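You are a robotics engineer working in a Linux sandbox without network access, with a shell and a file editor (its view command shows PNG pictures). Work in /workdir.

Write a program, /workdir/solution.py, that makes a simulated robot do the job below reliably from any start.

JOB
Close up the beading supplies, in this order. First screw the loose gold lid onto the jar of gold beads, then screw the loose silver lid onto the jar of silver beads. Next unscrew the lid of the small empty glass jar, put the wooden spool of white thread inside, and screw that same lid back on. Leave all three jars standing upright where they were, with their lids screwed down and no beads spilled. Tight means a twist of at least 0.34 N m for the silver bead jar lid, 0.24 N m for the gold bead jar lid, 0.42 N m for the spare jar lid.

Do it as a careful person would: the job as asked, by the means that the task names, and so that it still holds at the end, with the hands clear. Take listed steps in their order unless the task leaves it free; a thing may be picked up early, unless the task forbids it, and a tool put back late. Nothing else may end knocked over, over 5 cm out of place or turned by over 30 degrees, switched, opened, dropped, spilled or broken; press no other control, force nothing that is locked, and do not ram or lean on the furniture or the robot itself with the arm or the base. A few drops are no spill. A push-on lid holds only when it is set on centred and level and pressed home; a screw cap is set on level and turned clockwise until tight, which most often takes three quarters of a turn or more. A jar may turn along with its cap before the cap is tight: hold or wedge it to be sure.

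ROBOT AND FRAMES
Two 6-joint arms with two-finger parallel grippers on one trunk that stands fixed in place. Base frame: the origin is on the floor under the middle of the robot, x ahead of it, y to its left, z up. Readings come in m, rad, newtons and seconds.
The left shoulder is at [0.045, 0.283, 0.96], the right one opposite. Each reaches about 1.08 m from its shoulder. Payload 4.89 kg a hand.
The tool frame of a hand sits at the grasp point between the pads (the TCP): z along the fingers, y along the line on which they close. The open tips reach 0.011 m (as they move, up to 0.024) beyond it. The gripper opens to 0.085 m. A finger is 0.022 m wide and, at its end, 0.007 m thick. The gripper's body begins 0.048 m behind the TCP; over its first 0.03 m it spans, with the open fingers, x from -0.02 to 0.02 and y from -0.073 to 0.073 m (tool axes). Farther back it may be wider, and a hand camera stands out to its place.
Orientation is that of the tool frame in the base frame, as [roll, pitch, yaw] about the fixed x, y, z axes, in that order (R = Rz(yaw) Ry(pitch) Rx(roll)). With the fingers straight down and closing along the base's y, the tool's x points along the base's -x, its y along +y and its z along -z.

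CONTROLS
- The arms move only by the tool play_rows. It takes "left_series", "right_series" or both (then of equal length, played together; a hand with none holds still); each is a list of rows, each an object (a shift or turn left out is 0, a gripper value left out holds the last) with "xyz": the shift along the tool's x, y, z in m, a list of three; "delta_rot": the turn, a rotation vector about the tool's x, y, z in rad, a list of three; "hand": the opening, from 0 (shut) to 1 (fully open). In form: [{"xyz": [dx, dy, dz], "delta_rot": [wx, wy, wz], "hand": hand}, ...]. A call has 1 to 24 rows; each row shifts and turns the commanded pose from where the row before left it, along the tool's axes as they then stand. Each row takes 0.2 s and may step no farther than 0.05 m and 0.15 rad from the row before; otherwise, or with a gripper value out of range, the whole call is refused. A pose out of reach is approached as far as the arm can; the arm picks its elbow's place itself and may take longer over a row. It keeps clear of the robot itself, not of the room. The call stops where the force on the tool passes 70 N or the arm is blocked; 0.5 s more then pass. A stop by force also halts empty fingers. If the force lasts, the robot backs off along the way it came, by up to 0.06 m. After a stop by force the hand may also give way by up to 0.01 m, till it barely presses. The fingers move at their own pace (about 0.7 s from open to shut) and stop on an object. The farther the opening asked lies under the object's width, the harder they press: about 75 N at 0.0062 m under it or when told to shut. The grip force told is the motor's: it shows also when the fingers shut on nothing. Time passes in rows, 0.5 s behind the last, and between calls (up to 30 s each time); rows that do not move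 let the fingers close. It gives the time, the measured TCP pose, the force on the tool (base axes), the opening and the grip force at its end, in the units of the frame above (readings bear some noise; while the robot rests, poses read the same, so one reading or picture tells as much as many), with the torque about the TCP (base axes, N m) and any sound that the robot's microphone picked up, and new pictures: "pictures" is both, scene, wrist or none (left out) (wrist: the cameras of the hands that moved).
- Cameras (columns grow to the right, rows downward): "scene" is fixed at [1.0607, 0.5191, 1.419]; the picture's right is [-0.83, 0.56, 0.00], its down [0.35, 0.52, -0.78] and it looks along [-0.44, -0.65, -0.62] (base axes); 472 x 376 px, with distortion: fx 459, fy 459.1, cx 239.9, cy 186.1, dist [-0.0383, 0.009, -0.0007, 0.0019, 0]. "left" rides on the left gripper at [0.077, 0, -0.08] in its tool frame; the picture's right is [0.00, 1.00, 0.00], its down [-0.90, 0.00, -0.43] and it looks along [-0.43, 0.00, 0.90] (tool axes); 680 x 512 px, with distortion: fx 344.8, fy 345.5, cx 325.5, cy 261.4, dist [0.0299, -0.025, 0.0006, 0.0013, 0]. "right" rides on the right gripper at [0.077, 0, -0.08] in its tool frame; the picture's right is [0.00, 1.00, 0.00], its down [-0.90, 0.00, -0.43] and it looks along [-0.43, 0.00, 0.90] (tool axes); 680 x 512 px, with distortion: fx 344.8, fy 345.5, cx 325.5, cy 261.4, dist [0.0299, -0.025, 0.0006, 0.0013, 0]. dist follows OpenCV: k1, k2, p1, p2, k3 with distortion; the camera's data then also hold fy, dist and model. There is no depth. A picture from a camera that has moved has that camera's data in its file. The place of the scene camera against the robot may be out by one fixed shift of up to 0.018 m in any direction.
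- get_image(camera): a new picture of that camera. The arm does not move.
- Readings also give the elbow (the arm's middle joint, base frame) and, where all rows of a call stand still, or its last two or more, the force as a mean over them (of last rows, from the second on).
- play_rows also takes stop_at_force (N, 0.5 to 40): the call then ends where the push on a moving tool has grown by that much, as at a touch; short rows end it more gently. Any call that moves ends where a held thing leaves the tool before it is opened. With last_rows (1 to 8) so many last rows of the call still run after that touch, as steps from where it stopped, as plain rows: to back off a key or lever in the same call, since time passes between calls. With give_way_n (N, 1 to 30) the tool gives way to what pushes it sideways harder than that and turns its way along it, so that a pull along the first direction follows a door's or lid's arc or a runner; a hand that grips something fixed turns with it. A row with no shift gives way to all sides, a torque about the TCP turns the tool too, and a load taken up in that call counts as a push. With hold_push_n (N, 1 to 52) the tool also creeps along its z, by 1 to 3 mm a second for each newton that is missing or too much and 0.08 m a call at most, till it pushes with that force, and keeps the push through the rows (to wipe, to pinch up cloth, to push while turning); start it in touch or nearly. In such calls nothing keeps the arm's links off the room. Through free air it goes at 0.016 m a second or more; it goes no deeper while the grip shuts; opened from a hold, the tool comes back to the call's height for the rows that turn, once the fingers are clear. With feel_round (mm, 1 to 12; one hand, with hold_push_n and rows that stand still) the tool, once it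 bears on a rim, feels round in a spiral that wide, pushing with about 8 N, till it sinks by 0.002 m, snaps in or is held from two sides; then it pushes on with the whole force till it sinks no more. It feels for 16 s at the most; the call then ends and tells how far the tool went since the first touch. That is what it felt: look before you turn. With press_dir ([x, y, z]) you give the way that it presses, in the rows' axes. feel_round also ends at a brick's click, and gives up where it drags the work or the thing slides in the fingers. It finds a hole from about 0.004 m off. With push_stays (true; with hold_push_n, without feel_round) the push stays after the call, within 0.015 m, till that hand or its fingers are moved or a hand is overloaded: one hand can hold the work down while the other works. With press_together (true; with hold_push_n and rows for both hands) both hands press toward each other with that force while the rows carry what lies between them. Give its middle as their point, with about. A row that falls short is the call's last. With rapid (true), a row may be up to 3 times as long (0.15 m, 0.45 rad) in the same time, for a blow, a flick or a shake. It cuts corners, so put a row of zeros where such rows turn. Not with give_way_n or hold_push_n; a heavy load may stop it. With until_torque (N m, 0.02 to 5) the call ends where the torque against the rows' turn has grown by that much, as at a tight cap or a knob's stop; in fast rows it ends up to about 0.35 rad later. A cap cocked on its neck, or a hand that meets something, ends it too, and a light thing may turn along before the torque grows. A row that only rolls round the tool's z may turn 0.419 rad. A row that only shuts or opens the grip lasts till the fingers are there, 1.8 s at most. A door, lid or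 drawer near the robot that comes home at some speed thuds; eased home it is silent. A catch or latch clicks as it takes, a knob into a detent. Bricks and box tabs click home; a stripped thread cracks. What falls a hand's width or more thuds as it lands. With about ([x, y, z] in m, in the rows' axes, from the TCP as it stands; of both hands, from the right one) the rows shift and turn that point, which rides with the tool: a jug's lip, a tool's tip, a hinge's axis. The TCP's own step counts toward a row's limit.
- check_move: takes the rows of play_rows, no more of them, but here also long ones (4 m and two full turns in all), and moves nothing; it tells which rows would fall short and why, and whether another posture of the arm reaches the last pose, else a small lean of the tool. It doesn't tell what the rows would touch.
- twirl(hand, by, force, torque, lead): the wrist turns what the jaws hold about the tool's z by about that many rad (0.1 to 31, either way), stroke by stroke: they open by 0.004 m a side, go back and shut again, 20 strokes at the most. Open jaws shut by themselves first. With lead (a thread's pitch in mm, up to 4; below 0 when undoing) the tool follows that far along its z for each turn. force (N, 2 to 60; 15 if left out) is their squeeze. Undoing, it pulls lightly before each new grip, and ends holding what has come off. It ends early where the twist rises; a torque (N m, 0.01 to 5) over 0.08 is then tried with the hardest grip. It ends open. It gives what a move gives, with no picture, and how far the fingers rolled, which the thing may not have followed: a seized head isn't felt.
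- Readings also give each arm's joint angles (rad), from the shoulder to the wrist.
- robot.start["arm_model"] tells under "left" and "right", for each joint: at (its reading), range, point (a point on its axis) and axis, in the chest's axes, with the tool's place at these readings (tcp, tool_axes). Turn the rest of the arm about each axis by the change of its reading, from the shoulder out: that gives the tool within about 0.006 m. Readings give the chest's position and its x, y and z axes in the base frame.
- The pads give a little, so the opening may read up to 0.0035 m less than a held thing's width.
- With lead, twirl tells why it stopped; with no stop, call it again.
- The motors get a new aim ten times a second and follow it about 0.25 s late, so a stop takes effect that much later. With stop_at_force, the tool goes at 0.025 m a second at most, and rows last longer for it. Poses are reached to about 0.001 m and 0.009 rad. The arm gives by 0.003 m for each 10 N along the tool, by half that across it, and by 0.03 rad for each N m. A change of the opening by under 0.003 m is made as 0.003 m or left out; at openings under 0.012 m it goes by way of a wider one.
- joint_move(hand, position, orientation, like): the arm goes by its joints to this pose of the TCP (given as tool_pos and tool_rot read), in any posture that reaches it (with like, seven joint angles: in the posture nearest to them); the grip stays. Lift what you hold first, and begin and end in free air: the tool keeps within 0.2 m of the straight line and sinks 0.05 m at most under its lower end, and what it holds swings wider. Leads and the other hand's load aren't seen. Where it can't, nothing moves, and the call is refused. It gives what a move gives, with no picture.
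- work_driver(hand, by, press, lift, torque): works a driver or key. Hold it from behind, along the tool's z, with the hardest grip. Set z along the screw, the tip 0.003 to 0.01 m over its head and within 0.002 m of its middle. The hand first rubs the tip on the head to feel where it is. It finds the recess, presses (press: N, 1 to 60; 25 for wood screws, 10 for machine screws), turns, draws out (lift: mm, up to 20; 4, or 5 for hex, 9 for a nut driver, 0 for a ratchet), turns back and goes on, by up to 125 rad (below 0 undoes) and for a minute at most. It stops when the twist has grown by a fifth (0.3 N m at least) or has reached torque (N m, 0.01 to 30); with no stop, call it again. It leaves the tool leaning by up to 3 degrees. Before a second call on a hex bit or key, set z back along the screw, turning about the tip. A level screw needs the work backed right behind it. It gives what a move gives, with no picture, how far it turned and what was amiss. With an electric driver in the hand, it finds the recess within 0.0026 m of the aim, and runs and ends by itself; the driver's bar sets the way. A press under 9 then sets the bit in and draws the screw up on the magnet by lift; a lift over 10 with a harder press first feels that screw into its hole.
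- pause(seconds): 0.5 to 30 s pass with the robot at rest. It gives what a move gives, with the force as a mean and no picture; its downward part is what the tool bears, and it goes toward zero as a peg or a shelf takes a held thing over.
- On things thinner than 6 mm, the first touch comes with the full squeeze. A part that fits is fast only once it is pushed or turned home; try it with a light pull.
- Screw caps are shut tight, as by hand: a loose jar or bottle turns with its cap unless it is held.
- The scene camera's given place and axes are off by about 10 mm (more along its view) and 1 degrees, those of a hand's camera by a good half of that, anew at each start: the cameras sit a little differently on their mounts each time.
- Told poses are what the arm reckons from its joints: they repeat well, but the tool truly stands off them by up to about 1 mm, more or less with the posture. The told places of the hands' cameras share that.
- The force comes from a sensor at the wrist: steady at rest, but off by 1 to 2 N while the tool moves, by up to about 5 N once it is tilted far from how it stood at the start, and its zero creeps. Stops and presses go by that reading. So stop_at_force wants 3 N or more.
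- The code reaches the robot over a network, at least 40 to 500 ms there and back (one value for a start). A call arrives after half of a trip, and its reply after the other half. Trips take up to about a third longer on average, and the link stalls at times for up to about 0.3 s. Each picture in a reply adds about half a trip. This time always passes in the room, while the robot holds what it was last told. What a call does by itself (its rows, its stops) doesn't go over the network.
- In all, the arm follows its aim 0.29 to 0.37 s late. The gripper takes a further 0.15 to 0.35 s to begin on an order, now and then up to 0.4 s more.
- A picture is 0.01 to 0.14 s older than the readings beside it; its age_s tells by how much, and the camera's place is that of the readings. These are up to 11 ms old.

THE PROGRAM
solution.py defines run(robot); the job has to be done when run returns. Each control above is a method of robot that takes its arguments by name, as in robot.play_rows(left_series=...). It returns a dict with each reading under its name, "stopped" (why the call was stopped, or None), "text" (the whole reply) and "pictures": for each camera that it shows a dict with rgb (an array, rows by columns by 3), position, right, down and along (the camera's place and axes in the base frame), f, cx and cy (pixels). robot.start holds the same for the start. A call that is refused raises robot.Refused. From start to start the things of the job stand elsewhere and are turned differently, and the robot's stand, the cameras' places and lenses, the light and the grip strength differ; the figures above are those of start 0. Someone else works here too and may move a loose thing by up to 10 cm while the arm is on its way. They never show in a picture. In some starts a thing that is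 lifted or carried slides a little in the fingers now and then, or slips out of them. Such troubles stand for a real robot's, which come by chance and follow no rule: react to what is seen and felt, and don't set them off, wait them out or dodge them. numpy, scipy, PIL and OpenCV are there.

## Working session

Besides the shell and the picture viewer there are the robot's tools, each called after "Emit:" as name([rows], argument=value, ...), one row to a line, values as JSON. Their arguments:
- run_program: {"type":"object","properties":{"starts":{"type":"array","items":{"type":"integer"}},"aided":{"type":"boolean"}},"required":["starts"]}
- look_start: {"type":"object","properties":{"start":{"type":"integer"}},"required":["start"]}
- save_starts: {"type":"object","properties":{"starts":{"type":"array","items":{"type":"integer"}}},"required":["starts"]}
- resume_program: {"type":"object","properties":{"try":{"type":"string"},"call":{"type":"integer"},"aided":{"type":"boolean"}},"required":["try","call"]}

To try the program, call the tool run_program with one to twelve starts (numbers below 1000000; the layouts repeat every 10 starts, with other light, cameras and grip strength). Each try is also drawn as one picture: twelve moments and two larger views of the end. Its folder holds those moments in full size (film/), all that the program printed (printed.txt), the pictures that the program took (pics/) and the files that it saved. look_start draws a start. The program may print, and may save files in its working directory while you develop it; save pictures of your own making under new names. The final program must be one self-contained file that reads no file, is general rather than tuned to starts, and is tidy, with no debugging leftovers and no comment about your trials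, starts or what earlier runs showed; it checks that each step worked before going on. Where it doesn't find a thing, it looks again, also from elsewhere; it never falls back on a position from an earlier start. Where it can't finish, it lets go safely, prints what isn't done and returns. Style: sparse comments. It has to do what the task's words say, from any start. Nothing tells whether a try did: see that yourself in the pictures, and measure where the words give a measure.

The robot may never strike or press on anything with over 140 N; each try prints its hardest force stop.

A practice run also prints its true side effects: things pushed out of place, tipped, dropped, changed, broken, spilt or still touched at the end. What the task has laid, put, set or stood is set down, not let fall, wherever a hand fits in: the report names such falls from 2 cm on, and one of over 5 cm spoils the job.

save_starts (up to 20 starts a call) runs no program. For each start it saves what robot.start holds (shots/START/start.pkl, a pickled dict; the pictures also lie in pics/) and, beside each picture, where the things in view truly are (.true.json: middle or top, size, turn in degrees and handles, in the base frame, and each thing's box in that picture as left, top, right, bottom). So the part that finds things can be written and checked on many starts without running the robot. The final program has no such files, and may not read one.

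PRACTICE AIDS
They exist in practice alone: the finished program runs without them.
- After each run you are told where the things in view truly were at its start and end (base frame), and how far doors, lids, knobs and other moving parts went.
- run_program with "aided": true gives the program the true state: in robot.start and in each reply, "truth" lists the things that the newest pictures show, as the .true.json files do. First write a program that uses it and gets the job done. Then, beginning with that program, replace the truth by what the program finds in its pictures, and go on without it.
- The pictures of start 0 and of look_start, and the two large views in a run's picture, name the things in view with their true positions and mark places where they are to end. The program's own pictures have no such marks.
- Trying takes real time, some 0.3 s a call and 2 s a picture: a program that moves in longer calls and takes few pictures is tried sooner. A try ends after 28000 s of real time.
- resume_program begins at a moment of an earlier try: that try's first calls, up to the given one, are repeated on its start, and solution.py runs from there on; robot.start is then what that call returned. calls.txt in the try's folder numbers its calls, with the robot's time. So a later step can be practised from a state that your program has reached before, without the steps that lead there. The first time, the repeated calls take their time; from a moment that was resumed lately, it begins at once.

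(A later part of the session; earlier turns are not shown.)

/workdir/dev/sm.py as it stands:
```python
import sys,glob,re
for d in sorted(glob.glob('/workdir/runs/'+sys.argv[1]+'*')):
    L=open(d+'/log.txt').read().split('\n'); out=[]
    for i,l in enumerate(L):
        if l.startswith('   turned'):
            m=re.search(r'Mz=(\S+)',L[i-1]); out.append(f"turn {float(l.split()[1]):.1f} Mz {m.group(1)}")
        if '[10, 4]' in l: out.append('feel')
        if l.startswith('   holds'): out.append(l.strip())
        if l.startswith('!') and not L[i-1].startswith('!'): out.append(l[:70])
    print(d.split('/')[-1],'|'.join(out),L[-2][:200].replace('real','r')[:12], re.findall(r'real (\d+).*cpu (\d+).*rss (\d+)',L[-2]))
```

```bash
cd /workdir/dev && cat mk.sh && ls src && python3 sm.py 015 | head -120
```

```text
#!/bin/bash
cd /workdir/dev; cat src/*.py > main.py
case "$1" in final) cp main.py ../solution.py;; "") cat main.py dbg.py > ../solution.py;; *) cat main.py dbg.py "$1" > ../solution.py;; esac
python3 -m pyflakes main.py 2>/dev/null; python3 -m py_compile ../solution.py; wc -l main.py
a_things.py
b_see.py
c_arm.py
d_plan.py
e_job.py
015_start71 turn 4.3 Mz 0.42|turn 4.3 Mz 0.55|holds True|turn 4.3 Mz 0.72 calls 323 ti [('1423', '64', '284028')]
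015_start72 turn 4.3 Mz 0.39|turn 4.3 Mz 0.6|holds True|turn 4.3 Mz 0.76 calls 361 ti [('1439', '58', '284472')]
015_start73 !sight the gold lid is not where it was|turn 4.4 Mz 0.4|turn 4.3 Mz 0.57|holds True|turn 4.3 Mz 0.75 calls 361 ti [('1472', '60', '284008')]
015_start74 turn 4.4 Mz 0.42|turn 4.3 Mz 0.6|holds True|turn 4.3 Mz 0.74 calls 305 ti [('1380', '65', '273768')]
015_start75 turn 4.4 Mz 0.44|turn 4.3 Mz 0.57|holds True|turn 4.3 Mz 0.74 calls 340 ti [('1504', '59', '284268')]
015_start76 turn 4.4 Mz 0.43|turn 4.3 Mz 0.58|holds True|turn 4.3 Mz 0.77 calls 350 ti [('1503', '61', '284208')]
015_start77 turn 4.4 Mz 0.39|turn 4.3 Mz 0.6|holds True|turn 4.3 Mz 0.74 calls 313 ti [('1302', '59', '284392')]
015_start78 turn 4.3 Mz 0.44|turn 4.3 Mz 0.6|holds True|turn 4.3 Mz 0.73 calls 320 ti [('1514', '60', '273876')]
015_start79 turn 4.4 Mz 0.44|turn 4.3 Mz 0.58|!sight the spool is not where it was|holds True|turn 4.3 Mz 0.76 calls 313 ti [('1287', '75', '284284')]
015_start80 turn 4.3 Mz 0.39|turn 4.3 Mz 0.61|holds True|turn 4.3 Mz 0.77 calls 322 ti [('1311', '58', '284312')]
```

```bash
cd /workdir/dev && ./mk.sh final && sed -n 1,520p ../solution.py
```

```text
1227 main.py
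"""Screws the lids onto the two bead jars, then shuts the spool of thread in the spare jar.

One hand holds a jar from the side while the other works its lid from above. Things are found by their round tops
in the pictures of the hand cameras. When a step fails, both hands withdraw, look again and plan anew.
"""
import math
from contextlib import suppress
from dataclasses import dataclass, replace
from functools import partial
from itertools import chain, cycle, product
from typing import NamedTuple

import cv2
import numpy as np
from scipy.ndimage import distance_transform_edt, gaussian_filter1d, map_coordinates, maximum_filter
from scipy.optimize import least_squares
from scipy.spatial.transform import Rotation

TIGHT = {"gold": 0.24, "silver": 0.34, "spare": 0.42}
SIDE = {"left": 1, "right": -1}
OTHER = {"left": "right", "right": "left"}
UP = np.array([0.0, 0.0, 1.0])
OPENING = 0.085


class Trouble(Exception):
    """A step did not go as planned."""


class Shape(NamedTuple):
    """An upright cylinder, and the circular edges on it that the cameras look for. Heights are above the table."""
    radius: float
    height: float
    grip_height: float
    edge_height: float
    edge_radii: tuple


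LID = Shape(0.023, 0.015, 0.003, 0.015, (0.0226,))
UPTURNED_LID = LID._replace(edge_radii=(0.0208, 0.023))
OPEN_JAR = Shape(0.027, 0.083, 0.028, 0.068, (0.0198, 0.023))
CAPPED_JAR = Shape(0.027, 0.086, 0.028, 0.0867, (0.0225,))
SPOOL = Shape(0.014, 0.042, 0.035, 0.0413, (0.014,))
LYING_SPOOL = Shape(0.021, 0.028, 0.004, 0.02, ())
GLUE_STICK = Shape(0.014, 0.1, 0.0, 0.095, (0.012,))
FLANGE_OFFSET = 0.017


@dataclass(eq=False)
class Thing:
    """Only a lying spool has an axis. A thing is astray when it has fallen or sits askew."""
    name: str
    shape: Shape
    colour: str
    beads: bool = False
    xy: np.ndarray = None
    axis: float = None
    home: np.ndarray = None
    watched: bool = True
    astray: bool = False
    turned: float = 0.0

    def pinch(self, yaw):
        """How far from its middle a hand at this yaw pinches the thing, and the width there."""
        by_flange = self.axis is not None and abs(math.cos(yaw - self.axis)) > 0.7
        return (FLANGE_OFFSET, 2 * SPOOL.radius) if by_flange else (0.0, 2 * self.shape.radius)


def at(xy, z):
    return np.array([xy[0], xy[1], z], float)


def heading(angle):
    return np.array([math.cos(angle), math.sin(angle), 0.0])


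def wrap(angle):
    return (angle + math.pi) % math.tau - math.pi


def apart(a, b):
    return math.hypot(a[0] - b[0], a[1] - b[1])


# Seeing

TONES = np.array([[0.3, 0.5, 0.2], [0.8, 0.0, -0.8], [1.6, -1.6, 0.0]], np.float32)
SPOKES = np.array([heading(angle) for angle in np.linspace(0, math.tau, 120, endpoint=False)])
# Ranges of yellowness and redness, against those of the table.
TINTS = {"gold": ((0.17, 1.4), (0.1, 0.6)), "silver": ((-0.4, 0.15), (-0.25, 0.14)),
         "wood": ((0.15, 0.7), (0.17, 0.55)), "white": ((-0.25, 0.03), (-0.12, 0.05)),
         "purple": ((-1.0, -0.05), (0.2, 1.0))}


class Sighting(NamedTuple):
    score: float
    point: np.ndarray
    axis: float = None


class View:
    """A picture as lightness, yellowness and redness, with the camera that took it."""

    def __init__(self, hand, picture, mount):
        self.hand, self.picture = hand, picture
        smooth = cv2.GaussianBlur(np.asarray(picture["rgb"], np.float32), (0, 0), 0.6)
        self.tones = np.log(smooth + 12) @ TONES.T
        self.remount(mount)

    def remount(self, mount):
        """Corrects the told camera place by a shift and a turn in the camera's own axes."""
        axes = np.column_stack([self.picture[key] for key in ("right", "down", "along")]).astype(float)
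        self.eye = np.asarray(self.picture["position"], float) + axes @ mount[:3]
        self.axes = axes @ Rotation.from_rotvec(mount[3:]).as_matrix()

    def project(self, points):
        picture = self.picture
        local = (points - self.eye) @ self.axes
        x, y = np.clip(np.moveaxis(local[..., :2], -1, 0) / np.maximum(local[..., 2], 1e-3), -1.5, 1.5)
        k1, k2, p1, p2, k3 = picture.get("dist", np.zeros(5))
        rr = x * x + y * y
        gain = 1 + rr * (k1 + rr * (k2 + rr * k3))
        u = x * gain + 2 * p1 * x * y + p2 * (rr + 2 * x * x)
        v = y * gain + p1 * (rr + 2 * y * y) + 2 * p2 * x * y
        return np.stack([picture["cx"] + picture["f"] * u, picture["cy"] + picture.get("fy", picture["f"]) * v], -1)

    def sample(self, points):
        """The tones at a 2-d array of points, and which of the points are in the picture."""
        pixels = self.project(points).astype(np.float32)
        inside = ((pixels > 1) & (pixels < np.array(self.tones.shape[1::-1]) - 2)).all(-1)
        return cv2.remap(self.tones, pixels, None, cv2.INTER_LINEAR, borderMode=cv2.BORDER_REPLICATE), inside

    def typical(self, points):
        tones, inside = self.sample(points)
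        return np.median(tones[inside], 0) if inside.any() else np.full(3, np.nan)

    def roughness(self, points, share):
        lightness = self.sample(points)[0][..., 0]
        return np.quantile(abs(lightness - cv2.blur(lightness, (3, 3))), share)


def square(middle, half, step):
    line = np.arange(-round(half / step), round(half / step) + 1) * step
    return middle + np.stack(np.meshgrid(line, line, [0.0], indexing="ij"), -1)[:, :, 0]


def annulus(middle, inner, outer):
    return middle + SPOKES[::3, None] * np.linspace(inner, outer, 5)[:, None]


def bare_table(view, grid, step):
    """How far each point of a grid on the table is from the nearest edge other than a shadow's."""
    tones, inside = view.sample(grid)
    tones = cv2.GaussianBlur(tones * [0.15, 1, 1], (0, 0), 1.5)
    slope = np.linalg.norm(np.gradient(tones, step, axis=(0, 1)), axis=(0, -1))
    return step * distance_transform_edt(inside & (slope < 7))


def tinted(tones, colour):
    low, high = np.transpose(TINTS[colour])
    return ((tones[..., 1:] > low) & (tones[..., 1:] < high)).all(-1)


def peaks(score, grid, middle, reach):
    return np.nonzero((score == maximum_filter(score, 17)) & (score > 0.4) & (abs(grid - middle).max(-1) <= reach))


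def circles(view, middle, reach, radii):
    """The circles of these radii in a level plane, scored by how well edges run along them."""
    step = 0.001
    grid = square(middle, reach + 0.03, step)
    tones, inside = view.sample(grid)
    tones = cv2.GaussianBlur(tones, (0, 0), 0.8)
    gx, gy = cv2.Sobel(tones, -1, 0, 1, scale=1 / 8), cv2.Sobel(tones, -1, 1, 0, scale=1 / 8)
    weight = inside / ((gx * gx + gy * gy).sum(-1) + 0.018 ** 2)
    field = [((gx * gx - gy * gy).sum(-1) * weight).astype(np.float32),
             ((2 * gx * gy).sum(-1) * weight).astype(np.float32)]
    x, y, _ = np.moveaxis(square(np.zeros(3), 0.028, step), -1, 0)
    score = 0
    for scale in (0.95, 1.0, 1.05):
        ring = sum(np.exp(-0.5 * ((np.hypot(x, y) - radius * scale) / (0.7 * step)) ** 2) for radius in radii)
        kernels = [ring / ring.sum() * wave(2 * np.arctan2(y, x)) for wave in (np.cos, np.sin)]
        score = np.maximum(score, sum(cv2.filter2D(part, -1, kernel, borderType=cv2.BORDER_CONSTANT)
                                      for part, kernel in zip(field, kernels)))
    return [Sighting(score[peak], grid[peak]) for peak in zip(*peaks(score, grid, middle, reach))]


def lying_spools(view, middle, reach):
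    """All that looks like white thread between two wooden flanges."""
    grid, offsets = square(middle, reach + 0.03, 0.002), square(np.zeros(3), 0.026, 0.002)
    tones, inside = view.sample(grid)
    axes, scores = np.linspace(0, math.pi, 16, endpoint=False), []
    for axis in axes:
        along, across = offsets @ heading(axis), abs(offsets @ heading(axis + math.pi / 2))
        parts = [(abs(along) < 0.011) & (abs(across - 0.02) < 0.003), (abs(along) < 0.011) & (across < 0.008),
                 *((abs(along - end) < 0.003) & (across < 0.009) for end in (-0.019, 0.019))]
        beside, thread, *ends = (cv2.filter2D(tones, -1, part / part.sum()) for part in parts)
        lighter, yellower, redder = np.moveaxis(np.minimum(*ends) - thread, -1, 0)
        right = inside & tinted(thread - beside, "white") & tinted(ends - beside, "wood").all(0)
        scores.append(3 * redder * (right & (lighter < 0) & (yellower > redder)))
    score, axis = np.max(scores, 0), axes[np.argmax(scores, 0)]
    return [Sighting(score[peak], grid[peak], axis[peak]) for peak in zip(*peaks(score, grid, middle, reach))]


def looks_like(view, thing, middle, table):
    radius = np.mean(thing.shape.edge_radii)
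    ground = view.typical(annulus(at(middle, table), 0.045, 0.1))
    face = view.typical(annulus(middle, 0.45 * radius, 0.8 * radius))
    if thing.shape is SPOOL:
        has_hole = np.linalg.norm(view.typical(annulus(middle, 0, 0.0015)) - face) > 0.25
        tone, right = face, has_hole or thing.astray
    elif thing.shape is not OPEN_JAR:
        tone, right = face, thing.astray or view.roughness(square(middle, 0.55 * radius, radius / 12), 0.85) < 0.08
    elif thing.beads:
        pile = square(at(middle, table + 0.022), 0.014, 0.002)
        tone, right = view.typical(pile), view.roughness(pile, 0.5) > 0.045
    else:
        tone = view.typical(annulus(middle, radius - 0.001, radius + 0.001))
        right = tone[1] - view.typical(annulus(middle, 0.7 * radius, 0.8 * radius))[1] > 0.1
    return right and tinted(tone - ground, thing.colour)


def refine(view, middle, radii):
    """Fits circular edges to a fraction of a millimetre."""
    step, margin = 0.0002, 30
    along = np.arange(radii[0] - margin * step, radii[-1] + margin * step, step)
    for shift in (0.002, 0.0005):
        tones, inside = view.sample(middle + SPOKES[:, None] * along[:, None])
        tones = gaussian_filter1d(tones, 1.5, axis=0, mode="wrap")
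        edge = inside * np.linalg.norm(gaussian_filter1d(tones, 1.5, axis=1, order=1), axis=-1)
        edge /= edge[:, 15:-15].max(1, keepdims=True) + 0.006
        shifts = np.linspace(-shift, shift, 15)
        trials = np.array(list(product(shifts, shifts, np.linspace(-0.0008, 0.0008, 9))))
        offsets = trials[:, :2] @ SPOKES[:, :2].T + trials[:, 2:] - along[0]
        spokes = np.broadcast_to(np.arange(len(SPOKES)), offsets.shape)
        score = sum(map_coordinates(edge, [spokes, (radius + offsets) / step], order=1).sum(1) for radius in radii)
        middle = middle + at(trials[score.argmax()], 0)
    return middle


def best_first(found):
    return sorted(found, key=lambda each: -each.score)


def sightings(view, thing, near, reach, desk):
    """All that looks like the thing within reach of a place."""
    middle = at(near, desk.height + thing.shape.edge_height)
    if thing.shape is LYING_SPOOL:
        found = lying_spools(view, middle, reach)
    else:
        found = [each for each in circles(view, middle, reach, thing.shape.edge_radii)
                 if looks_like(view, thing, each.point, desk.height)]
    return best_first(each for each in found if not desk.hides(thing, each.point, view.eye))


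def measure(view, thing, near, reach, desk):
    """The thing's exact place, or None. A lying spool is only confirmed, as a slanted view misplaces it."""
    if thing.shape is LYING_SPOOL:
        return near if sightings(view, thing, near, 2 * reach, desk) else None
    found = sightings(view, thing, near, reach, desk)
    return refine(view, found[0].point, thing.shape.edge_radii)[:2] if found else None


def agreed_sightings(views, thing, desk, tolerance, near=None):
    """The places at which several pictures show the thing."""
    seen = [sightings(view, thing, view.eye + 0.3 * view.axes[:, 2], 0.3, desk) if near is None
            else sightings(view, thing, near, tolerance, desk) for view in views]
    agreed, enough = [], 0.25 if thing.astray and thing.shape is not OPEN_JAR else 0.1
    for seed in chain(*seen):
        votes = [next((each for each in found if apart(each.point, seed.point) < tolerance), None) for found in seen]
        scores, points, axes = zip(*best_first(filter(None, votes)))
        support = np.prod([*scores, 0.4, 0.4][:3])
        if len(scores) > 1 and support > enough:
            agreed.append(Sighting(support, np.average(points, 0, np.array(scores) ** 4), axes[0]))
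    return best_first(agreed)


def fit_mount(views, things, desk, mount):
    """The correction of a camera's mount under which all its pictures agree, and the misses that remain."""
    places = np.array([thing.xy for thing in things])
    for reach in (0.03, 0.006):
        seen = []
        for view, (index, thing) in product(views, enumerate(things)):
            view.remount(mount)
            xy = measure(view, thing, places[index], reach, desk)
            if xy is not None:
                point = at(xy, desk.height + thing.shape.edge_height)
                seen.append((view, index, point[2], view.project(point)))

        def misses(x):
            for each in views:
                each.remount(x[:6])
            pixels = [view.project(at(x[6 + 2 * index:], z)) - pixel for view, index, z, pixel in seen]
            return np.r_[np.ravel(pixels) / 0.7, x[:3] / 0.02, x[3:6] / 0.03, (x[6:] - places.ravel()) / 0.05]

        x = np.r_[mount, places.ravel()]
        for loss in ("soft_l1", "cauchy"):
            x = least_squares(misses, x, x_scale=0.01, loss=loss).x
        errors = np.linalg.norm(misses(x)[:2 * len(seen)].reshape(-1, 2), axis=1)
        mount, places = x[:6], x[6:].reshape(-1, 2)
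    return mount, [(view, things[index]) for (view, index, _, _), error in zip(seen, errors) if error < 3]


# The arms

SIDEWAYS = 1.31
ROLL_RANGE = 2.95


class Pose(NamedTuple):
    """A tool pose that closes level. At yaw 0 the camera is on the robot's side; tilt raises it."""
    point: np.ndarray
    yaw: float = 0.0
    tilt: float = 0.0

    @property
    def axes(self):
        ahead, cos, sin = heading(self.yaw), math.cos(self.tilt), math.sin(self.tilt)
        return np.array([sin * UP - cos * ahead, heading(self.yaw + math.pi / 2), -sin * ahead - cos * UP]).T

    @property
    def sideways(self):
        return self.tilt > 1.15

    def shifted(self, by):
        return self._replace(point=self.point + by)

    def at_height(self, z):
        return self._replace(point=at(self.point, z))

    def way_to(self, goal, count):
        return [Pose(*(a + (b - a) * share for a, b in zip(self, goal))) for share in np.linspace(0, 1, count + 1)]


def finger_length(opening):
    """How far the fingertips reach beyond the TCP."""
    return np.interp(opening, [0.028, 0.046, 0.06, 0.085], [0.0238, 0.0217, 0.0185, 0.011])


def arm_base(hand):
    return np.array([0.06, 0.42 * SIDE[hand], 0.96])


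def arm_azimuth(hand, wrist):
    x, y, _ = wrist - arm_base(hand)
    return math.atan2(y, x) + SIDE[hand] * math.asin(min(1.0, 0.134 / math.hypot(x, y)))


def posture(hand, pose):
    """Joint angles and a chain of points from wrist to elbow, or None. A sideways hand has its wrist flipped."""
    across, _, along = pose.axes.T
    side, flip = SIDE[hand], 1 if pose.sideways else -1
    wrist = pose.point - 0.242 * along
    azimuth = arm_azimuth(hand, wrist)
    out, left = heading(azimuth), heading(azimuth + math.pi / 2)
    link = flip * np.cross(left, along)
    bend = np.linalg.norm(link)
    link /= max(bend, 1e-6)
    knuckle = wrist - 0.1 * link
    reach, rise = (knuckle - arm_base(hand)) @ out, (knuckle - arm_base(hand))[2]
    if not 0.25 < math.hypot(reach, rise) < 0.8 or bend < 0.42:
        return None
    elbow = math.acos((reach ** 2 + rise ** 2 - 0.425 ** 2 - 0.392 ** 2) / (2 * 0.425 * 0.392))
    shoulder = math.atan2(reach, rise) - math.atan2(0.392 * math.sin(elbow), 0.425 + 0.392 * math.cos(elbow))
    roll = -side * math.atan2(np.cross(-link, across) @ along, -link @ across)
    if abs(roll) > ROLL_RANGE + 0.01 or (abs(pose.yaw - azimuth) > math.pi and not pose.sideways):
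        return None
    angles = [-side * azimuth, shoulder, 0.0, elbow, shoulder + elbow + math.atan2(link[2], link @ out),
              math.atan2(-flip * bend, -side * along @ left), roll]
    top = arm_base(hand) + 0.425 * (math.sin(shoulder) * out + math.cos(shoulder) * UP)
    return angles, np.vstack([wrist, np.linspace(knuckle, knuckle + 0.134 * side * left, 3)[:2],
                              np.linspace(knuckle + 0.134 * side * left, top, 6)])


def hand_balls(pose, opening):
    """Balls (x, y, z, radius) that cover the hand; the first four are the fingertips."""
    half, tip = opening / 2, finger_length(opening)
    balls = [(x, side * (half + 0.004), tip - 0.006, 0.006) for x in (-0.005, 0.005) for side in (-1, 1)]
    for side in (-1, 1):
        balls += [(0, side * (half + 0.006), tip - 0.024, 0.012), (0, side * (half + 0.013), -0.033, 0.016),
                  (0, side * 0.052, -0.064, 0.022)]
    balls += [(0, 0, -0.08, 0.03), (0, 0, -0.115, 0.04), (0, 0, -0.155, 0.042), (0, 0, -0.2, 0.045),
              (0.077, 0, -0.088, 0.022), (0.05, 0, -0.12, 0.02), (-0.045, 0, -0.11, 0.016)]
    balls = np.array(balls)
    balls[:, :3] = pose.point + balls[:, :3] @ pose.axes.T
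    return balls


def arm_balls(hand, pose, opening):
    found = posture(hand, pose)
    return found and np.vstack([hand_balls(pose, opening), np.c_[found[1], np.full(len(found[1]), 0.055)]])


class Arm:
    def __init__(self, robot, hand):
        self.robot, self.hand = robot, hand
        self.mount = np.zeros(6)
        self.load = self.origin = self.squeezed_to = None
        self.read(robot.start)

    def read(self, reply):
        point, turn, angles, self.force, self.torque, self.width = (
            reply[f"{self.hand}_{name}"]
            for name in ("tool_pos", "tool_rot", "joint angles", "force", "ft_torque", "grip_width"))
        self.axes = axes = Rotation.from_euler("xyz", turn).as_matrix()
        pose = Pose(np.array(point, float), math.atan2(-axes[0, 1], axes[1, 1]), math.atan2(axes[2, 0], -axes[2, 2]))
        unwound = math.pi if pose.sideways else SIDE[self.hand] * (angles[6] - angles[0])
        self.pose = pose._replace(yaw=unwound + wrap(pose.yaw - unwound))

    def play(self, rows, may_stop=False, **options):
        """Plays rows and checks that the load is still there. Returns whether they were stopped."""
        for first in range(0, len(rows), 24):
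            reply = self.robot.play_rows(**{f"{self.hand}_series": rows[first:first + 24]}, **options)
            self.read(reply)
            if self.load and (self.width < self.squeezed_to + 0.0012 or "left the tool" in (reply["stopped"] or "")):
                lost, self.load = self.load, None
                lost.astray = True
                raise Trouble(f"the {lost.name} slipped out of the fingers")
            if reply["stopped"] and may_stop:
                return True
            if reply["stopped"]:
                raise Trouble(f"the {self.hand} arm was stopped: {reply['stopped']}")
        return False

    def move(self, goal, step=0.04, opening=None, **options):
        start = self.pose
        count = math.ceil(max(np.linalg.norm(goal.point - start.point) / step, 1,
                              math.hypot(goal.yaw - start.yaw, goal.tilt - start.tilt) / 0.135))
        rows, point, axes = [], start.point, self.axes
        for pose in start.way_to(goal, count)[1:]:
            rows.append({"xyz": (axes.T @ (pose.point - point)).tolist(),
                         "delta_rot": Rotation.from_matrix(axes.T @ pose.axes).as_rotvec().tolist()})
            point, axes = pose.point, pose.axes
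        if opening is not None:
            rows[0]["hand"] = opening / OPENING
        stopped = self.play(rows, **options)
        if not stopped and np.linalg.norm(self.pose.point - goal.point) > 0.015:
            raise Trouble(f"the {self.hand} arm fell short of its aim")
        return stopped

    def creep(self, goal):
        """A slow and exact move that nothing should touch."""
        self.move(goal, step=0.01, stop_at_force=7)
        if np.linalg.norm(self.pose.point - goal.point) > 0.0013:
            self.move(goal, stop_at_force=7)

    def touch(self, z):
        """Sinks until something is felt, to z at most. Returns whether something was."""
        return self.move(self.pose.at_height(z), step=0.002, stop_at_force=3.5, may_stop=True)

    def grip(self, opening):
        self.play([{"hand": opening / OPENING}, {}, {}])

    def close_on(self, thing, squeeze=0.006):
        _, width = thing.pinch(self.pose.yaw)
        self.squeezed_to = width - squeeze
        self.grip(self.squeezed_to)
        if abs(self.width - width) > 0.0045:
            raise Trouble(f"the fingers did not close on the {thing.name}")

    def release(self, by=0.016):
        self.load = None
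        if self.squeezed_to:
            self.grip(min(OPENING, self.width + by))
            self.squeezed_to = None

    def swing(self, goal):
        self.read(self.robot.joint_move(hand=self.hand, position=goal.point.tolist(), like=posture(self.hand, goal)[0],
                                        orientation=Rotation.from_matrix(goal.axes).as_euler("xyz").tolist()))

    def look(self):
        return View(self.hand, self.robot.get_image(camera=self.hand)["pictures"][self.hand], self.mount)


# Planning

MARGIN = 0.008
PINCH_DEPTH = 0.01
CLOSED_LID_BASE = 0.0715
TIP_TILTS = (0.96, 0.96 - math.pi / 2)
YAWS = np.arange(-3.6, 3.61, 0.2)


class Carry(NamedTuple):
    hand: str
    pick: Pose
    put: Pose
    lift: float


class Station(NamedTuple):
    """How two hands work on a jar: one holds it from the side, the other turns the lid between two yaws."""
    top: str
    hold: Pose
    balls: np.ndarray
    first_yaw: float
    last_yaw: float


def open_width(thing):
    return 2 * thing.shape.radius + 0.018


def grasp_yaws(axis, step):
    return YAWS if axis is None else axis + np.arange(-math.tau, math.tau, step)


def gap(balls, others):
    distances = np.linalg.norm(balls[:, None, :3] - others[:, :3], axis=-1)
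    return (distances - balls[:, 3:] - others[:, 3]).min()


class Desk:
    """What stands where, and where hands and things fit."""

    def __init__(self, things):
        self.things = things
        self.height = 0.75
        self.spots = []
```

```bash
cd /workdir/dev && sed -n 520,900p ../solution.py
```

```text
    def standing(self, *but):
        return [thing for thing in self.things if thing.xy is not None and thing not in but]

    def at_place(self, xy):
        return [thing for thing in self.standing() if apart(thing.xy, xy) < 0.02]

    def hides(self, thing, point, eye):
        """Whether the top of something taller lies between the eye and a point on the thing."""
        taller = [other for other in self.standing() if other.shape.edge_height > thing.shape.edge_height + 0.025]
        shares = [(self.height + other.shape.edge_height - eye[2]) / (point[2] - eye[2]) for other in taller]
        return any(apart(eye + share * (point - eye), other.xy) < 0.8 * other.shape.radius
                   for other, share in zip(taller, shares))

    def mark_out(self, views):
        """Things are set down only amid the supplies, or beside them where a picture shows bare table."""
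        places = np.array([thing.xy for thing in self.standing()])
        low, high = places.min(0) - 0.005, places.max(0) + 0.005
        grid = square(np.array([high[0] - 0.01, 0, self.height]), 0.6, 0.002)
        bare = np.max([bare_table(view, grid, 0.002)[::10, ::10] for view in views], 0) > 0.044
        spots = grid[::10, ::10, :2]
        amid = ((spots >= low) & (spots <= high)).all(-1)
        self.spots = list(spots[amid | bare & (spots[..., 0] <= high[0]) & (spots[..., 0] > low[0] - 0.1)])

    def free_spots(self, thing, near, space=0.03):
        free = [xy for xy in self.spots if all(apart(xy, other.xy) > thing.shape.radius + other.shape.radius + space
                                               for other in self.standing(thing))]
        return sorted(free, key=lambda xy: apart(xy, near))

    def grasp(self, shape, xy, yaw, tilt=0.0, ahead=0.0, base=0.0):
        """The pose in which the pads pinch a shape with their lowest corner at its grip height."""
        pose, length = Pose(np.zeros(3), yaw, tilt), finger_length(2 * shape.radius)
        rise = shape.grip_height + PINCH_DEPTH * math.cos(tilt) + 0.011 * abs(math.sin(tilt))
        pinched = at(xy, self.height + base + rise) + ahead * heading(yaw)
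        return pose.shifted(pinched - (length - PINCH_DEPTH) * pose.axes[:, 2])

    def lid_pose(self, xy, yaw):
        return self.grasp(LID, xy, yaw, base=CLOSED_LID_BASE)

    def above(self, pose, load=None):
        """The pose raised so that the hand and its load pass over everything."""
        balls = hand_balls(pose, 0.0)
        lowest = (balls[:, 2] - balls[:, 3]).min() - (load.shape.grip_height if load else 0)
        return pose.shifted((self.height + GLUE_STICK.height + 0.018 - lowest) * UP)

    def standoff(self, thing, grasp):
        """Just clear of the thing's top, with all of the top in the camera's view."""
        rise = thing.shape.height - thing.shape.grip_height + 0.014
        return grasp.shifted(rise * UP - 0.03 * at(grasp.axes[:, 2], 0))

    def room_for(self, balls, *but):
        """The least gap between the balls and the things, or the clutter behind them."""
        x, y, z, radius = balls.T
        gaps = [np.hypot(np.maximum(np.hypot(x - thing.xy[0], y - thing.xy[1]) - thing.shape.radius, 0),
                         np.maximum(z - self.height - thing.shape.height, 0)) for thing in self.standing(*but)]
        back = max(xy[0] for thing in self.standing() for xy in (thing.xy, thing.home) if xy is not None) + 0.09
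        gaps.append(np.hypot(np.maximum(back - x, 0), np.maximum(z - self.height - 0.06, 0)))
        return (np.min(gaps, 0) - radius).min()

    def room(self, hand, poses, opening, *but, avoid=None):
        """The least gap round an arm in these poses; negative if it cannot take one of them."""
        least = math.inf
        for pose in poses:
            balls = arm_balls(hand, pose, opening)
            if balls is None or (balls[10:, 2] - balls[10:, 3]).min() < self.height + 0.004:
                return -1.0
            least = min(least, self.room_for(balls, *but), math.inf if avoid is None else gap(balls, avoid))
            if least < MARGIN:
                break
        return least

    def grasp_room(self, hand, thing, grasp, *but, avoid=None):
        standoff = self.standoff(thing, grasp)
        poses = [grasp, standoff.at_height(grasp.point[2]), self.above(standoff, thing)]
        return self.room(hand, poses, open_width(thing), thing, *but, avoid=avoid)

    def lift_needed(self, thing, pick, put):
        balls = np.vstack([hand_balls(pick, 2 * thing.shape.radius),
                           [*thing.xy, self.height + thing.shape.radius, thing.shape.radius]])
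        way = np.linspace(0, 1, 25)[:, None] * (put.point - pick.point)
        for lift in (0.006, 0.025, 0.055) if pick.yaw == put.yaw else ():
            low = [other for other in self.standing() if other.shape.height < lift - MARGIN]
            swept = (balls + np.c_[way + lift * UP, np.zeros(len(way))][:, None]).reshape(-1, 4)
            feet = np.c_[thing.xy + way[:, :2], np.full((len(way), 2), (self.height, thing.shape.radius))]
            if min(self.room_for(swept, thing), self.room_for(feet, thing, *low)) > MARGIN:
                return lift
        return GLUE_STICK.height + 0.018

    def carry(self, thing, goal, turn=0.0):
        """The lowest and roomiest way to take a thing straight to a goal, tilting the hand only for reach."""
        for tilts in ((0.0,), (-0.35, 0.35), (-0.6, 0.6)):
            options = []
            for hand, yaw, tilt in product(SIDE, grasp_yaws(thing.axis, math.pi / 2), tilts):
                ahead, _ = thing.pinch(yaw)
                pick = self.grasp(thing.shape, thing.xy, yaw, tilt, ahead)
                put = self.grasp(thing.shape, goal, yaw + turn, tilt, ahead)
                room = self.grasp_room(hand, thing, pick)
                if room > MARGIN and (room := min(room, self.grasp_room(hand, thing, put))) > MARGIN:
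                    lift = self.lift_needed(thing, pick, put)
                    options.append((lift - min(room, 0.025) + 0.001 * abs(yaw), Carry(hand, pick, put, lift)))
            if options:
                return min(options, key=lambda each: each[0])[1]
        return None

    def stations(self, jar, xy, *but):
        """All ways to work on a jar at xy, the best first."""
        options = []
        for top, slant in product(SIDE, np.arange(-0.3, 1.41, 0.1)):
            azimuth = arm_azimuth(top, at(xy, 0))
            hold = self.grasp(jar.shape, xy, math.pi + SIDE[top] * slant, SIDEWAYS)
            middle = azimuth + wrap(hold.yaw - azimuth)
            first, last = min(middle + 0.7, azimuth + ROLL_RANGE), max(middle - 0.7, azimuth - ROLL_RANGE)
            strokes = [self.lid_pose(xy, yaw) for yaw in (first, last)]
            if not posture(top, self.above(strokes[0], jar)):
                continue
            room = self.grasp_room(OTHER[top], jar, hold, *but)
            if room > MARGIN:
                balls = arm_balls(OTHER[top], hold, 2 * jar.shape.radius)
                if self.room(top, strokes, 0.056, jar, *but, avoid=balls) > MARGIN:
                    options.append((min(room, 0.03) + 0.01 * (first - last), Station(top, hold, balls, first, last)))
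        return [station for _, station in sorted(options, key=lambda each: -each[0])]

    def lid_grasp(self, station, jar, jar_xy, lid, xy):
        """A grasp on a lid at xy from which the top hand gets to the held jar, or None."""
        if self.room_for(station.balls, jar, lid) < 0 or gap(station.balls, np.array([[*xy, self.height, 0.03]])) < 0:
            return None
        over_jar = [self.above(self.lid_pose(jar_xy, yaw), lid) for yaw in (station.first_yaw, station.last_yaw)]
        options = []
        for yaw in YAWS:
            grasp = self.grasp(LID, xy, yaw)
            room = self.grasp_room(station.top, lid, grasp, avoid=station.balls)
            if room > MARGIN:
                options.append((min(room, 0.025) - 0.002 * abs(yaw - station.first_yaw), grasp))
        for _, grasp in sorted(options, key=lambda each: -each[0]):
            over_lid = self.above(grasp, lid)
            way = chain(*(over_lid.way_to(end, 16) for end in (*over_jar, rest_pose(station.top))))
            if self.room(station.top, way, open_width(lid), avoid=station.balls) > MARGIN:
                return grasp
        return None

    def top_grasp(self, hand, thing, xy):
        grasps = [self.grasp(thing.shape, xy, yaw) for yaw in YAWS]
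        rooms = [min(self.grasp_room(hand, thing, grasp), 0.025) - 0.0005 * abs(grasp.yaw) for grasp in grasps]
        return grasps[np.argmax(rooms)] if max(rooms) > MARGIN else None

    def tipped(self, pose, xy, middle, new_middle):
        """The pose that has turned a held thing by a quarter, the height of its middle changing as given."""
        turned = pose._replace(tilt=sum(TIP_TILTS) - pose.tilt)
        offset = pose.axes.T @ (pose.point - at(xy, self.height + middle))
        return turned._replace(point=at(xy, self.height + new_middle) + turned.axes @ offset)

    def righting(self, thing, xy, axis=None):
        """A hand and its quarter turns that right a thing: one for a lying spool, two for an upturned lid."""
        options, ahead = [], 0.0 if axis is None else FLANGE_OFFSET
        for hand, yaw in product(SIDE, grasp_yaws(axis, math.pi)):
            first, last = (self.grasp(thing.shape, xy, yaw, tilt, ahead) for tilt in TIP_TILTS)
            if axis is None:
                heights = xy, LID.height / 2, LID.radius
                turns = [(first, self.tipped(first, *heights)), (self.tipped(last, *heights), last)]
            else:
                turns = [(first, self.tipped(first, xy, SPOOL.radius, SPOOL.height / 2))]
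            room = self.grasp_room(hand, thing, first)
            if room > MARGIN:
                end = turns[-1][-1]
                way = [*first.way_to(end, 4), *chain(*turns), self.above(end)]
                options.append((min(room, self.room(hand, way, open_width(thing), thing)), hand, turns))
        best = max(options, key=lambda each: each[0], default=[0])
        return best[1:] if best[0] > MARGIN else None

    def peering(self, jar):
        """A hand and its pose with the camera straight over a jar."""
        for yaw, hand in product(sorted(YAWS, key=abs), sorted(SIDE, key=lambda hand: apart(jar.xy, arm_base(hand)))):
            pose = Pose(at(jar.xy, self.height + 0.15) + 0.077 * heading(yaw), yaw)
            if posture(hand, pose):
                return hand, pose
        raise Trouble(f"there is no way to look into the {jar.name}")

    def drop_pose(self, hand, jar, near_yaw):
        """The spool hangs deep in the jar, with the fingertips just over the rim that they cannot pass."""
        point = at(jar.xy, self.height + jar.shape.height + 0.0015 + finger_length(2 * SPOOL.radius))
        poses = (Pose(point, yaw) for yaw in sorted(YAWS, key=lambda yaw: abs(yaw - near_yaw)))
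        return next((pose for pose in poses
                     if self.room(hand, [pose, pose.shifted(0.07 * UP)], 0.046, jar) > MARGIN), None)


def rest_pose(hand, sideways=False):
    side = SIDE[hand]
    if sideways:
        return Pose(np.array([0.64, 0.42 * side, 1.05]), math.pi - 0.5 * side, SIDEWAYS)
    return Pose(np.array([0.56, 0.52 * side, 1.05]))


# The job

# The rows of places that the table is surveyed from: x, height and yaw.
SURVEY_ROWS = ((0.735, 0.28, 0.0), (0.79, 0.24, 0.45))
SURVEY_YS = (0.56, 0.4, 0.24, 0.08)
# Yaw, shift in the tool's x and y, and height of the views that a camera's mount is worked out from.
MOUNT_VIEWS = ((-1.2, -0.05, -0.1, 0.22), (-1.7, 0, 0, 0.15), (0, 0, 0, 0.15), (1.7, 0, 0, 0.15),
               (1.2, -0.05, 0.1, 0.22), (0, 0.05, 0, 0.25))
TWIST_FACTOR = 1.7
LEAST_TURN = 2.5
PITCH = 0.0006
LOOSE_RISE = 0.0025
SLIDE = 0.01
GIVE = 0.0002


class Job:
    def __init__(self, robot):
        self.robot = robot
        self.arms = {hand: Arm(robot, hand) for hand in SIDE}
        self.jars = {"gold": Thing("jar of gold beads", OPEN_JAR, "gold", beads=True),
                     "silver": Thing("jar of silver beads", OPEN_JAR, "silver", beads=True),
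                     "spare": Thing("spare jar", CAPPED_JAR, "gold")}
        self.lids = {"gold": Thing("gold lid", LID, "gold"), "silver": Thing("silver lid", LID, "silver"),
                     "spare": Thing("spare jar's lid", LID, "gold")}
        self.spool = Thing("spool", SPOOL, "wood")
        self.desk = Desk([*self.jars.values(), self.spool, self.lids["gold"], self.lids["silver"],
                          Thing("glue stick", GLUE_STICK, "purple")])
        self.calibrated = set()
        self.views = []
        self.sidesteps = cycle((0.0, 0.04, -0.04))

    # Looking

    def survey(self):
        """Finds all things afresh; looks from a second row of places if one is missing."""
        self.views, sidestep = [], next(self.sidesteps)
        for x, z, yaw in SURVEY_ROWS:
            for hand, arm in self.arms.items():
                for y in SURVEY_YS:
                    place = np.array([x, (y + sidestep) * SIDE[hand], self.desk.height + z])
                    self.travel(arm, Pose(place, -yaw * SIDE[hand]), OPENING)
                    self.views.append(arm.look())
                self.rest(arm)
            self.locate()
            if all(thing.xy is not None for thing in self.desk.things):
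                return
        for jar, lid in zip(self.jars.values(), self.lids.values()):
            if lid.astray and lid.xy is None and lid in self.desk.things and self.find(jar, [CAPPED_JAR], jar.xy):
                self.desk.things.remove(lid)

    def find(self, thing, shapes, near=None):
        """Gives the thing the likeliest place and shape that the survey shows. Returns whether there is one."""
        tolerance = 0.008 if len(self.calibrated) == 2 else 0.025
        options = [(found, shape) for shape in shapes
                   for found in agreed_sightings(self.views, replace(thing, shape=shape), self.desk, tolerance, near)
                   if all(apart(found.point, other.xy) > 0.03 for other in self.desk.standing(thing))]
        if options:
            found, thing.shape = max(options, key=lambda each: each[0].score)
            thing.xy, thing.axis = found.point[:2], found.axis
        return bool(options)

    def locate(self):
        for thing in self.desk.standing():
            if thing.astray or not self.find(thing, [thing.shape], thing.xy):
                thing.xy = None
        for thing in self.desk.things:
            if thing.xy is None:
                thing.watched = True
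                may_lie = thing is self.spool and self.calibrated
                self.find(thing, [SPOOL, LYING_SPOOL] if may_lie else [thing.shape])

    def sight(self, arm, thing):
        """Measures the thing's place from close by, and checks that nothing near it has been moved."""
        view, desk = arm.look(), self.desk
        xy = measure(view, thing, thing.xy, 0.007, desk)
        if xy is None:
            raise Trouble(f"the {thing.name} is not where it was")
        thing.xy = xy
        for other in desk.standing(thing):
            if other.watched and apart(other.xy, xy) < 0.25:
                found = sightings(view, other, other.xy, 0.11, desk)
                elsewhere = [each.score for each in found if not desk.at_place(each.point)]
                if (max(elsewhere, default=0) > (0.52 if other.shape is OPEN_JAR else 0.75)
                        and all(apart(each.point, other.xy) > 0.02 for each in found)):
                    other.watched = False
                    raise Trouble(f"the {other.name} seems to have been moved")

    def get_bearings(self):
        """Finds the things, feels the table's height and works out how the cameras sit."""
        desk = self.desk
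        if not self.views:
            self.survey()
        self.require(*self.jars.values())
        if not desk.spots:
            desk.mark_out(self.views)
        if not self.calibrated:
            spots = desk.free_spots(self.lids["spare"], self.jars["spare"].xy, space=0.05)
            if spots and (z := self.probe(spots[0], 0.02, -0.02)) is not None:
                desk.height = z
        for arm in self.arms.values():
            if arm.hand not in self.calibrated:
                self.calibrate(arm)
        self.locate()

    def calibrate(self, arm):
        desk = self.desk
        things = [thing for thing in desk.standing() if thing.shape is not GLUE_STICK]
        targets = sorted(things, key=lambda thing: sum(apart(thing.xy, other.xy) for other in things))
        for nearer, target in product((0.0, 0.03, 0.06), targets):
            azimuth = arm_azimuth(arm.hand, at(target.xy, 0))
            poses = [Pose(at(target.xy, desk.height + z), azimuth + yaw) for yaw, _, _, z in MOUNT_VIEWS]
            poses = [pose.shifted(pose.axes @ [x, y, 0] - nearer * heading(azimuth))
                     for pose, (_, x, y, _) in zip(poses, MOUNT_VIEWS)]
            if all(posture(arm.hand, pose) for pose in poses):
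                break
        else:
            raise Trouble(f"there is nothing in the {arm.hand} arm's reach")
        views = []
        for pose in poses:
            self.travel(arm, pose)
            views.append(arm.look())
        self.rest(arm)
        earlier = [view for view in self.views if view.hand == arm.hand]
        mount, agreeing = fit_mount(views + earlier, things, desk, arm.mount)
        if max(sum((view, thing) in agreeing for view in views) for thing in things) < 5:
            raise Trouble(f"the {arm.hand} camera's pictures disagree")
        arm.mount = mount
        self.calibrated.add(arm.hand)

    def probe(self, xy, high, low):
        """The height at which the shut fingers feel something at xy, between two heights over the table."""
        desk = self.desk
        tip = Pose(at(xy, desk.height + finger_length(0.0)))
        room, hand, pose = max(((desk.room(hand, [pose, desk.above(pose)], 0.0, *desk.at_place(xy)), hand, pose)
                                for hand in SIDE for pose in (tip._replace(yaw=yaw) for yaw in YAWS)),
                               key=lambda each: min(each[0], 0.03) - 0.001 * abs(each[2].yaw))
        if room < MARGIN:
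            return None
        arm = self.arms[hand]
        self.travel(arm, pose, 0.0)
        arm.creep(pose.shifted(high * UP))
        felt = arm.touch(pose.point[2] + low)
        z = arm.pose.point[2] - finger_length(0.0)
        self.rest(arm)
        return z if felt else None

    @staticmethod
    def require(*things):
        for thing in things:
            if thing.xy is None:
                raise Trouble(f"the {thing.name} was not found")

    # Handling

    def travel(self, arm, goal, opening=None):
        """Rises clear of everything and goes to the goal, or to above it if it is low."""
        start, over = self.desk.above(arm.pose, arm.load), self.desk.above(goal, arm.load)
        if arm.pose.point[2] < start.point[2] - 0.004:
            arm.move(start, step=0.025)
        arm.move(goal if goal.point[2] > over.point[2] else over, opening=opening)

    def rest(self, arm, sideways=False):
        pose, arm.origin = rest_pose(arm.hand, arm.pose.sideways), None
        if np.linalg.norm(arm.pose.point - pose.point) > 0.005:
            self.travel(arm, pose)
        if arm.pose.sideways != sideways:
            arm.swing(rest_pose(arm.hand, sideways))

    def take(self, arm, thing, grasp, squeeze=0.006):
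        """Looks twice on the way down and closes on the thing. Returns the pose in which it was taken."""
        standoff, planned = self.desk.standoff(thing, grasp), thing.xy
        self.travel(arm, standoff, open_width(thing))
        self.sight(arm, thing)
        arm.creep(standoff.shifted(at(thing.xy - planned, 0)))
        self.sight(arm, thing)
        standoff, grasp = (pose.shifted(at(thing.xy - planned, 0)) for pose in (standoff, grasp))
        if grasp.tilt:
            arm.creep(standoff.at_height(grasp.point[2]))
        arm.creep(grasp)
        arm.close_on(thing, squeeze)
        arm.load, arm.origin = thing, grasp
        return grasp

    def set_down(self, arm, pose):
        arm.creep(pose.shifted(min(0.012, arm.pose.point[2] - pose.point[2]) * UP))
        if not arm.touch(pose.point[2] - SLIDE):
            raise Trouble(f"there is no table under the {arm.load.name}")
        arm.release()
```

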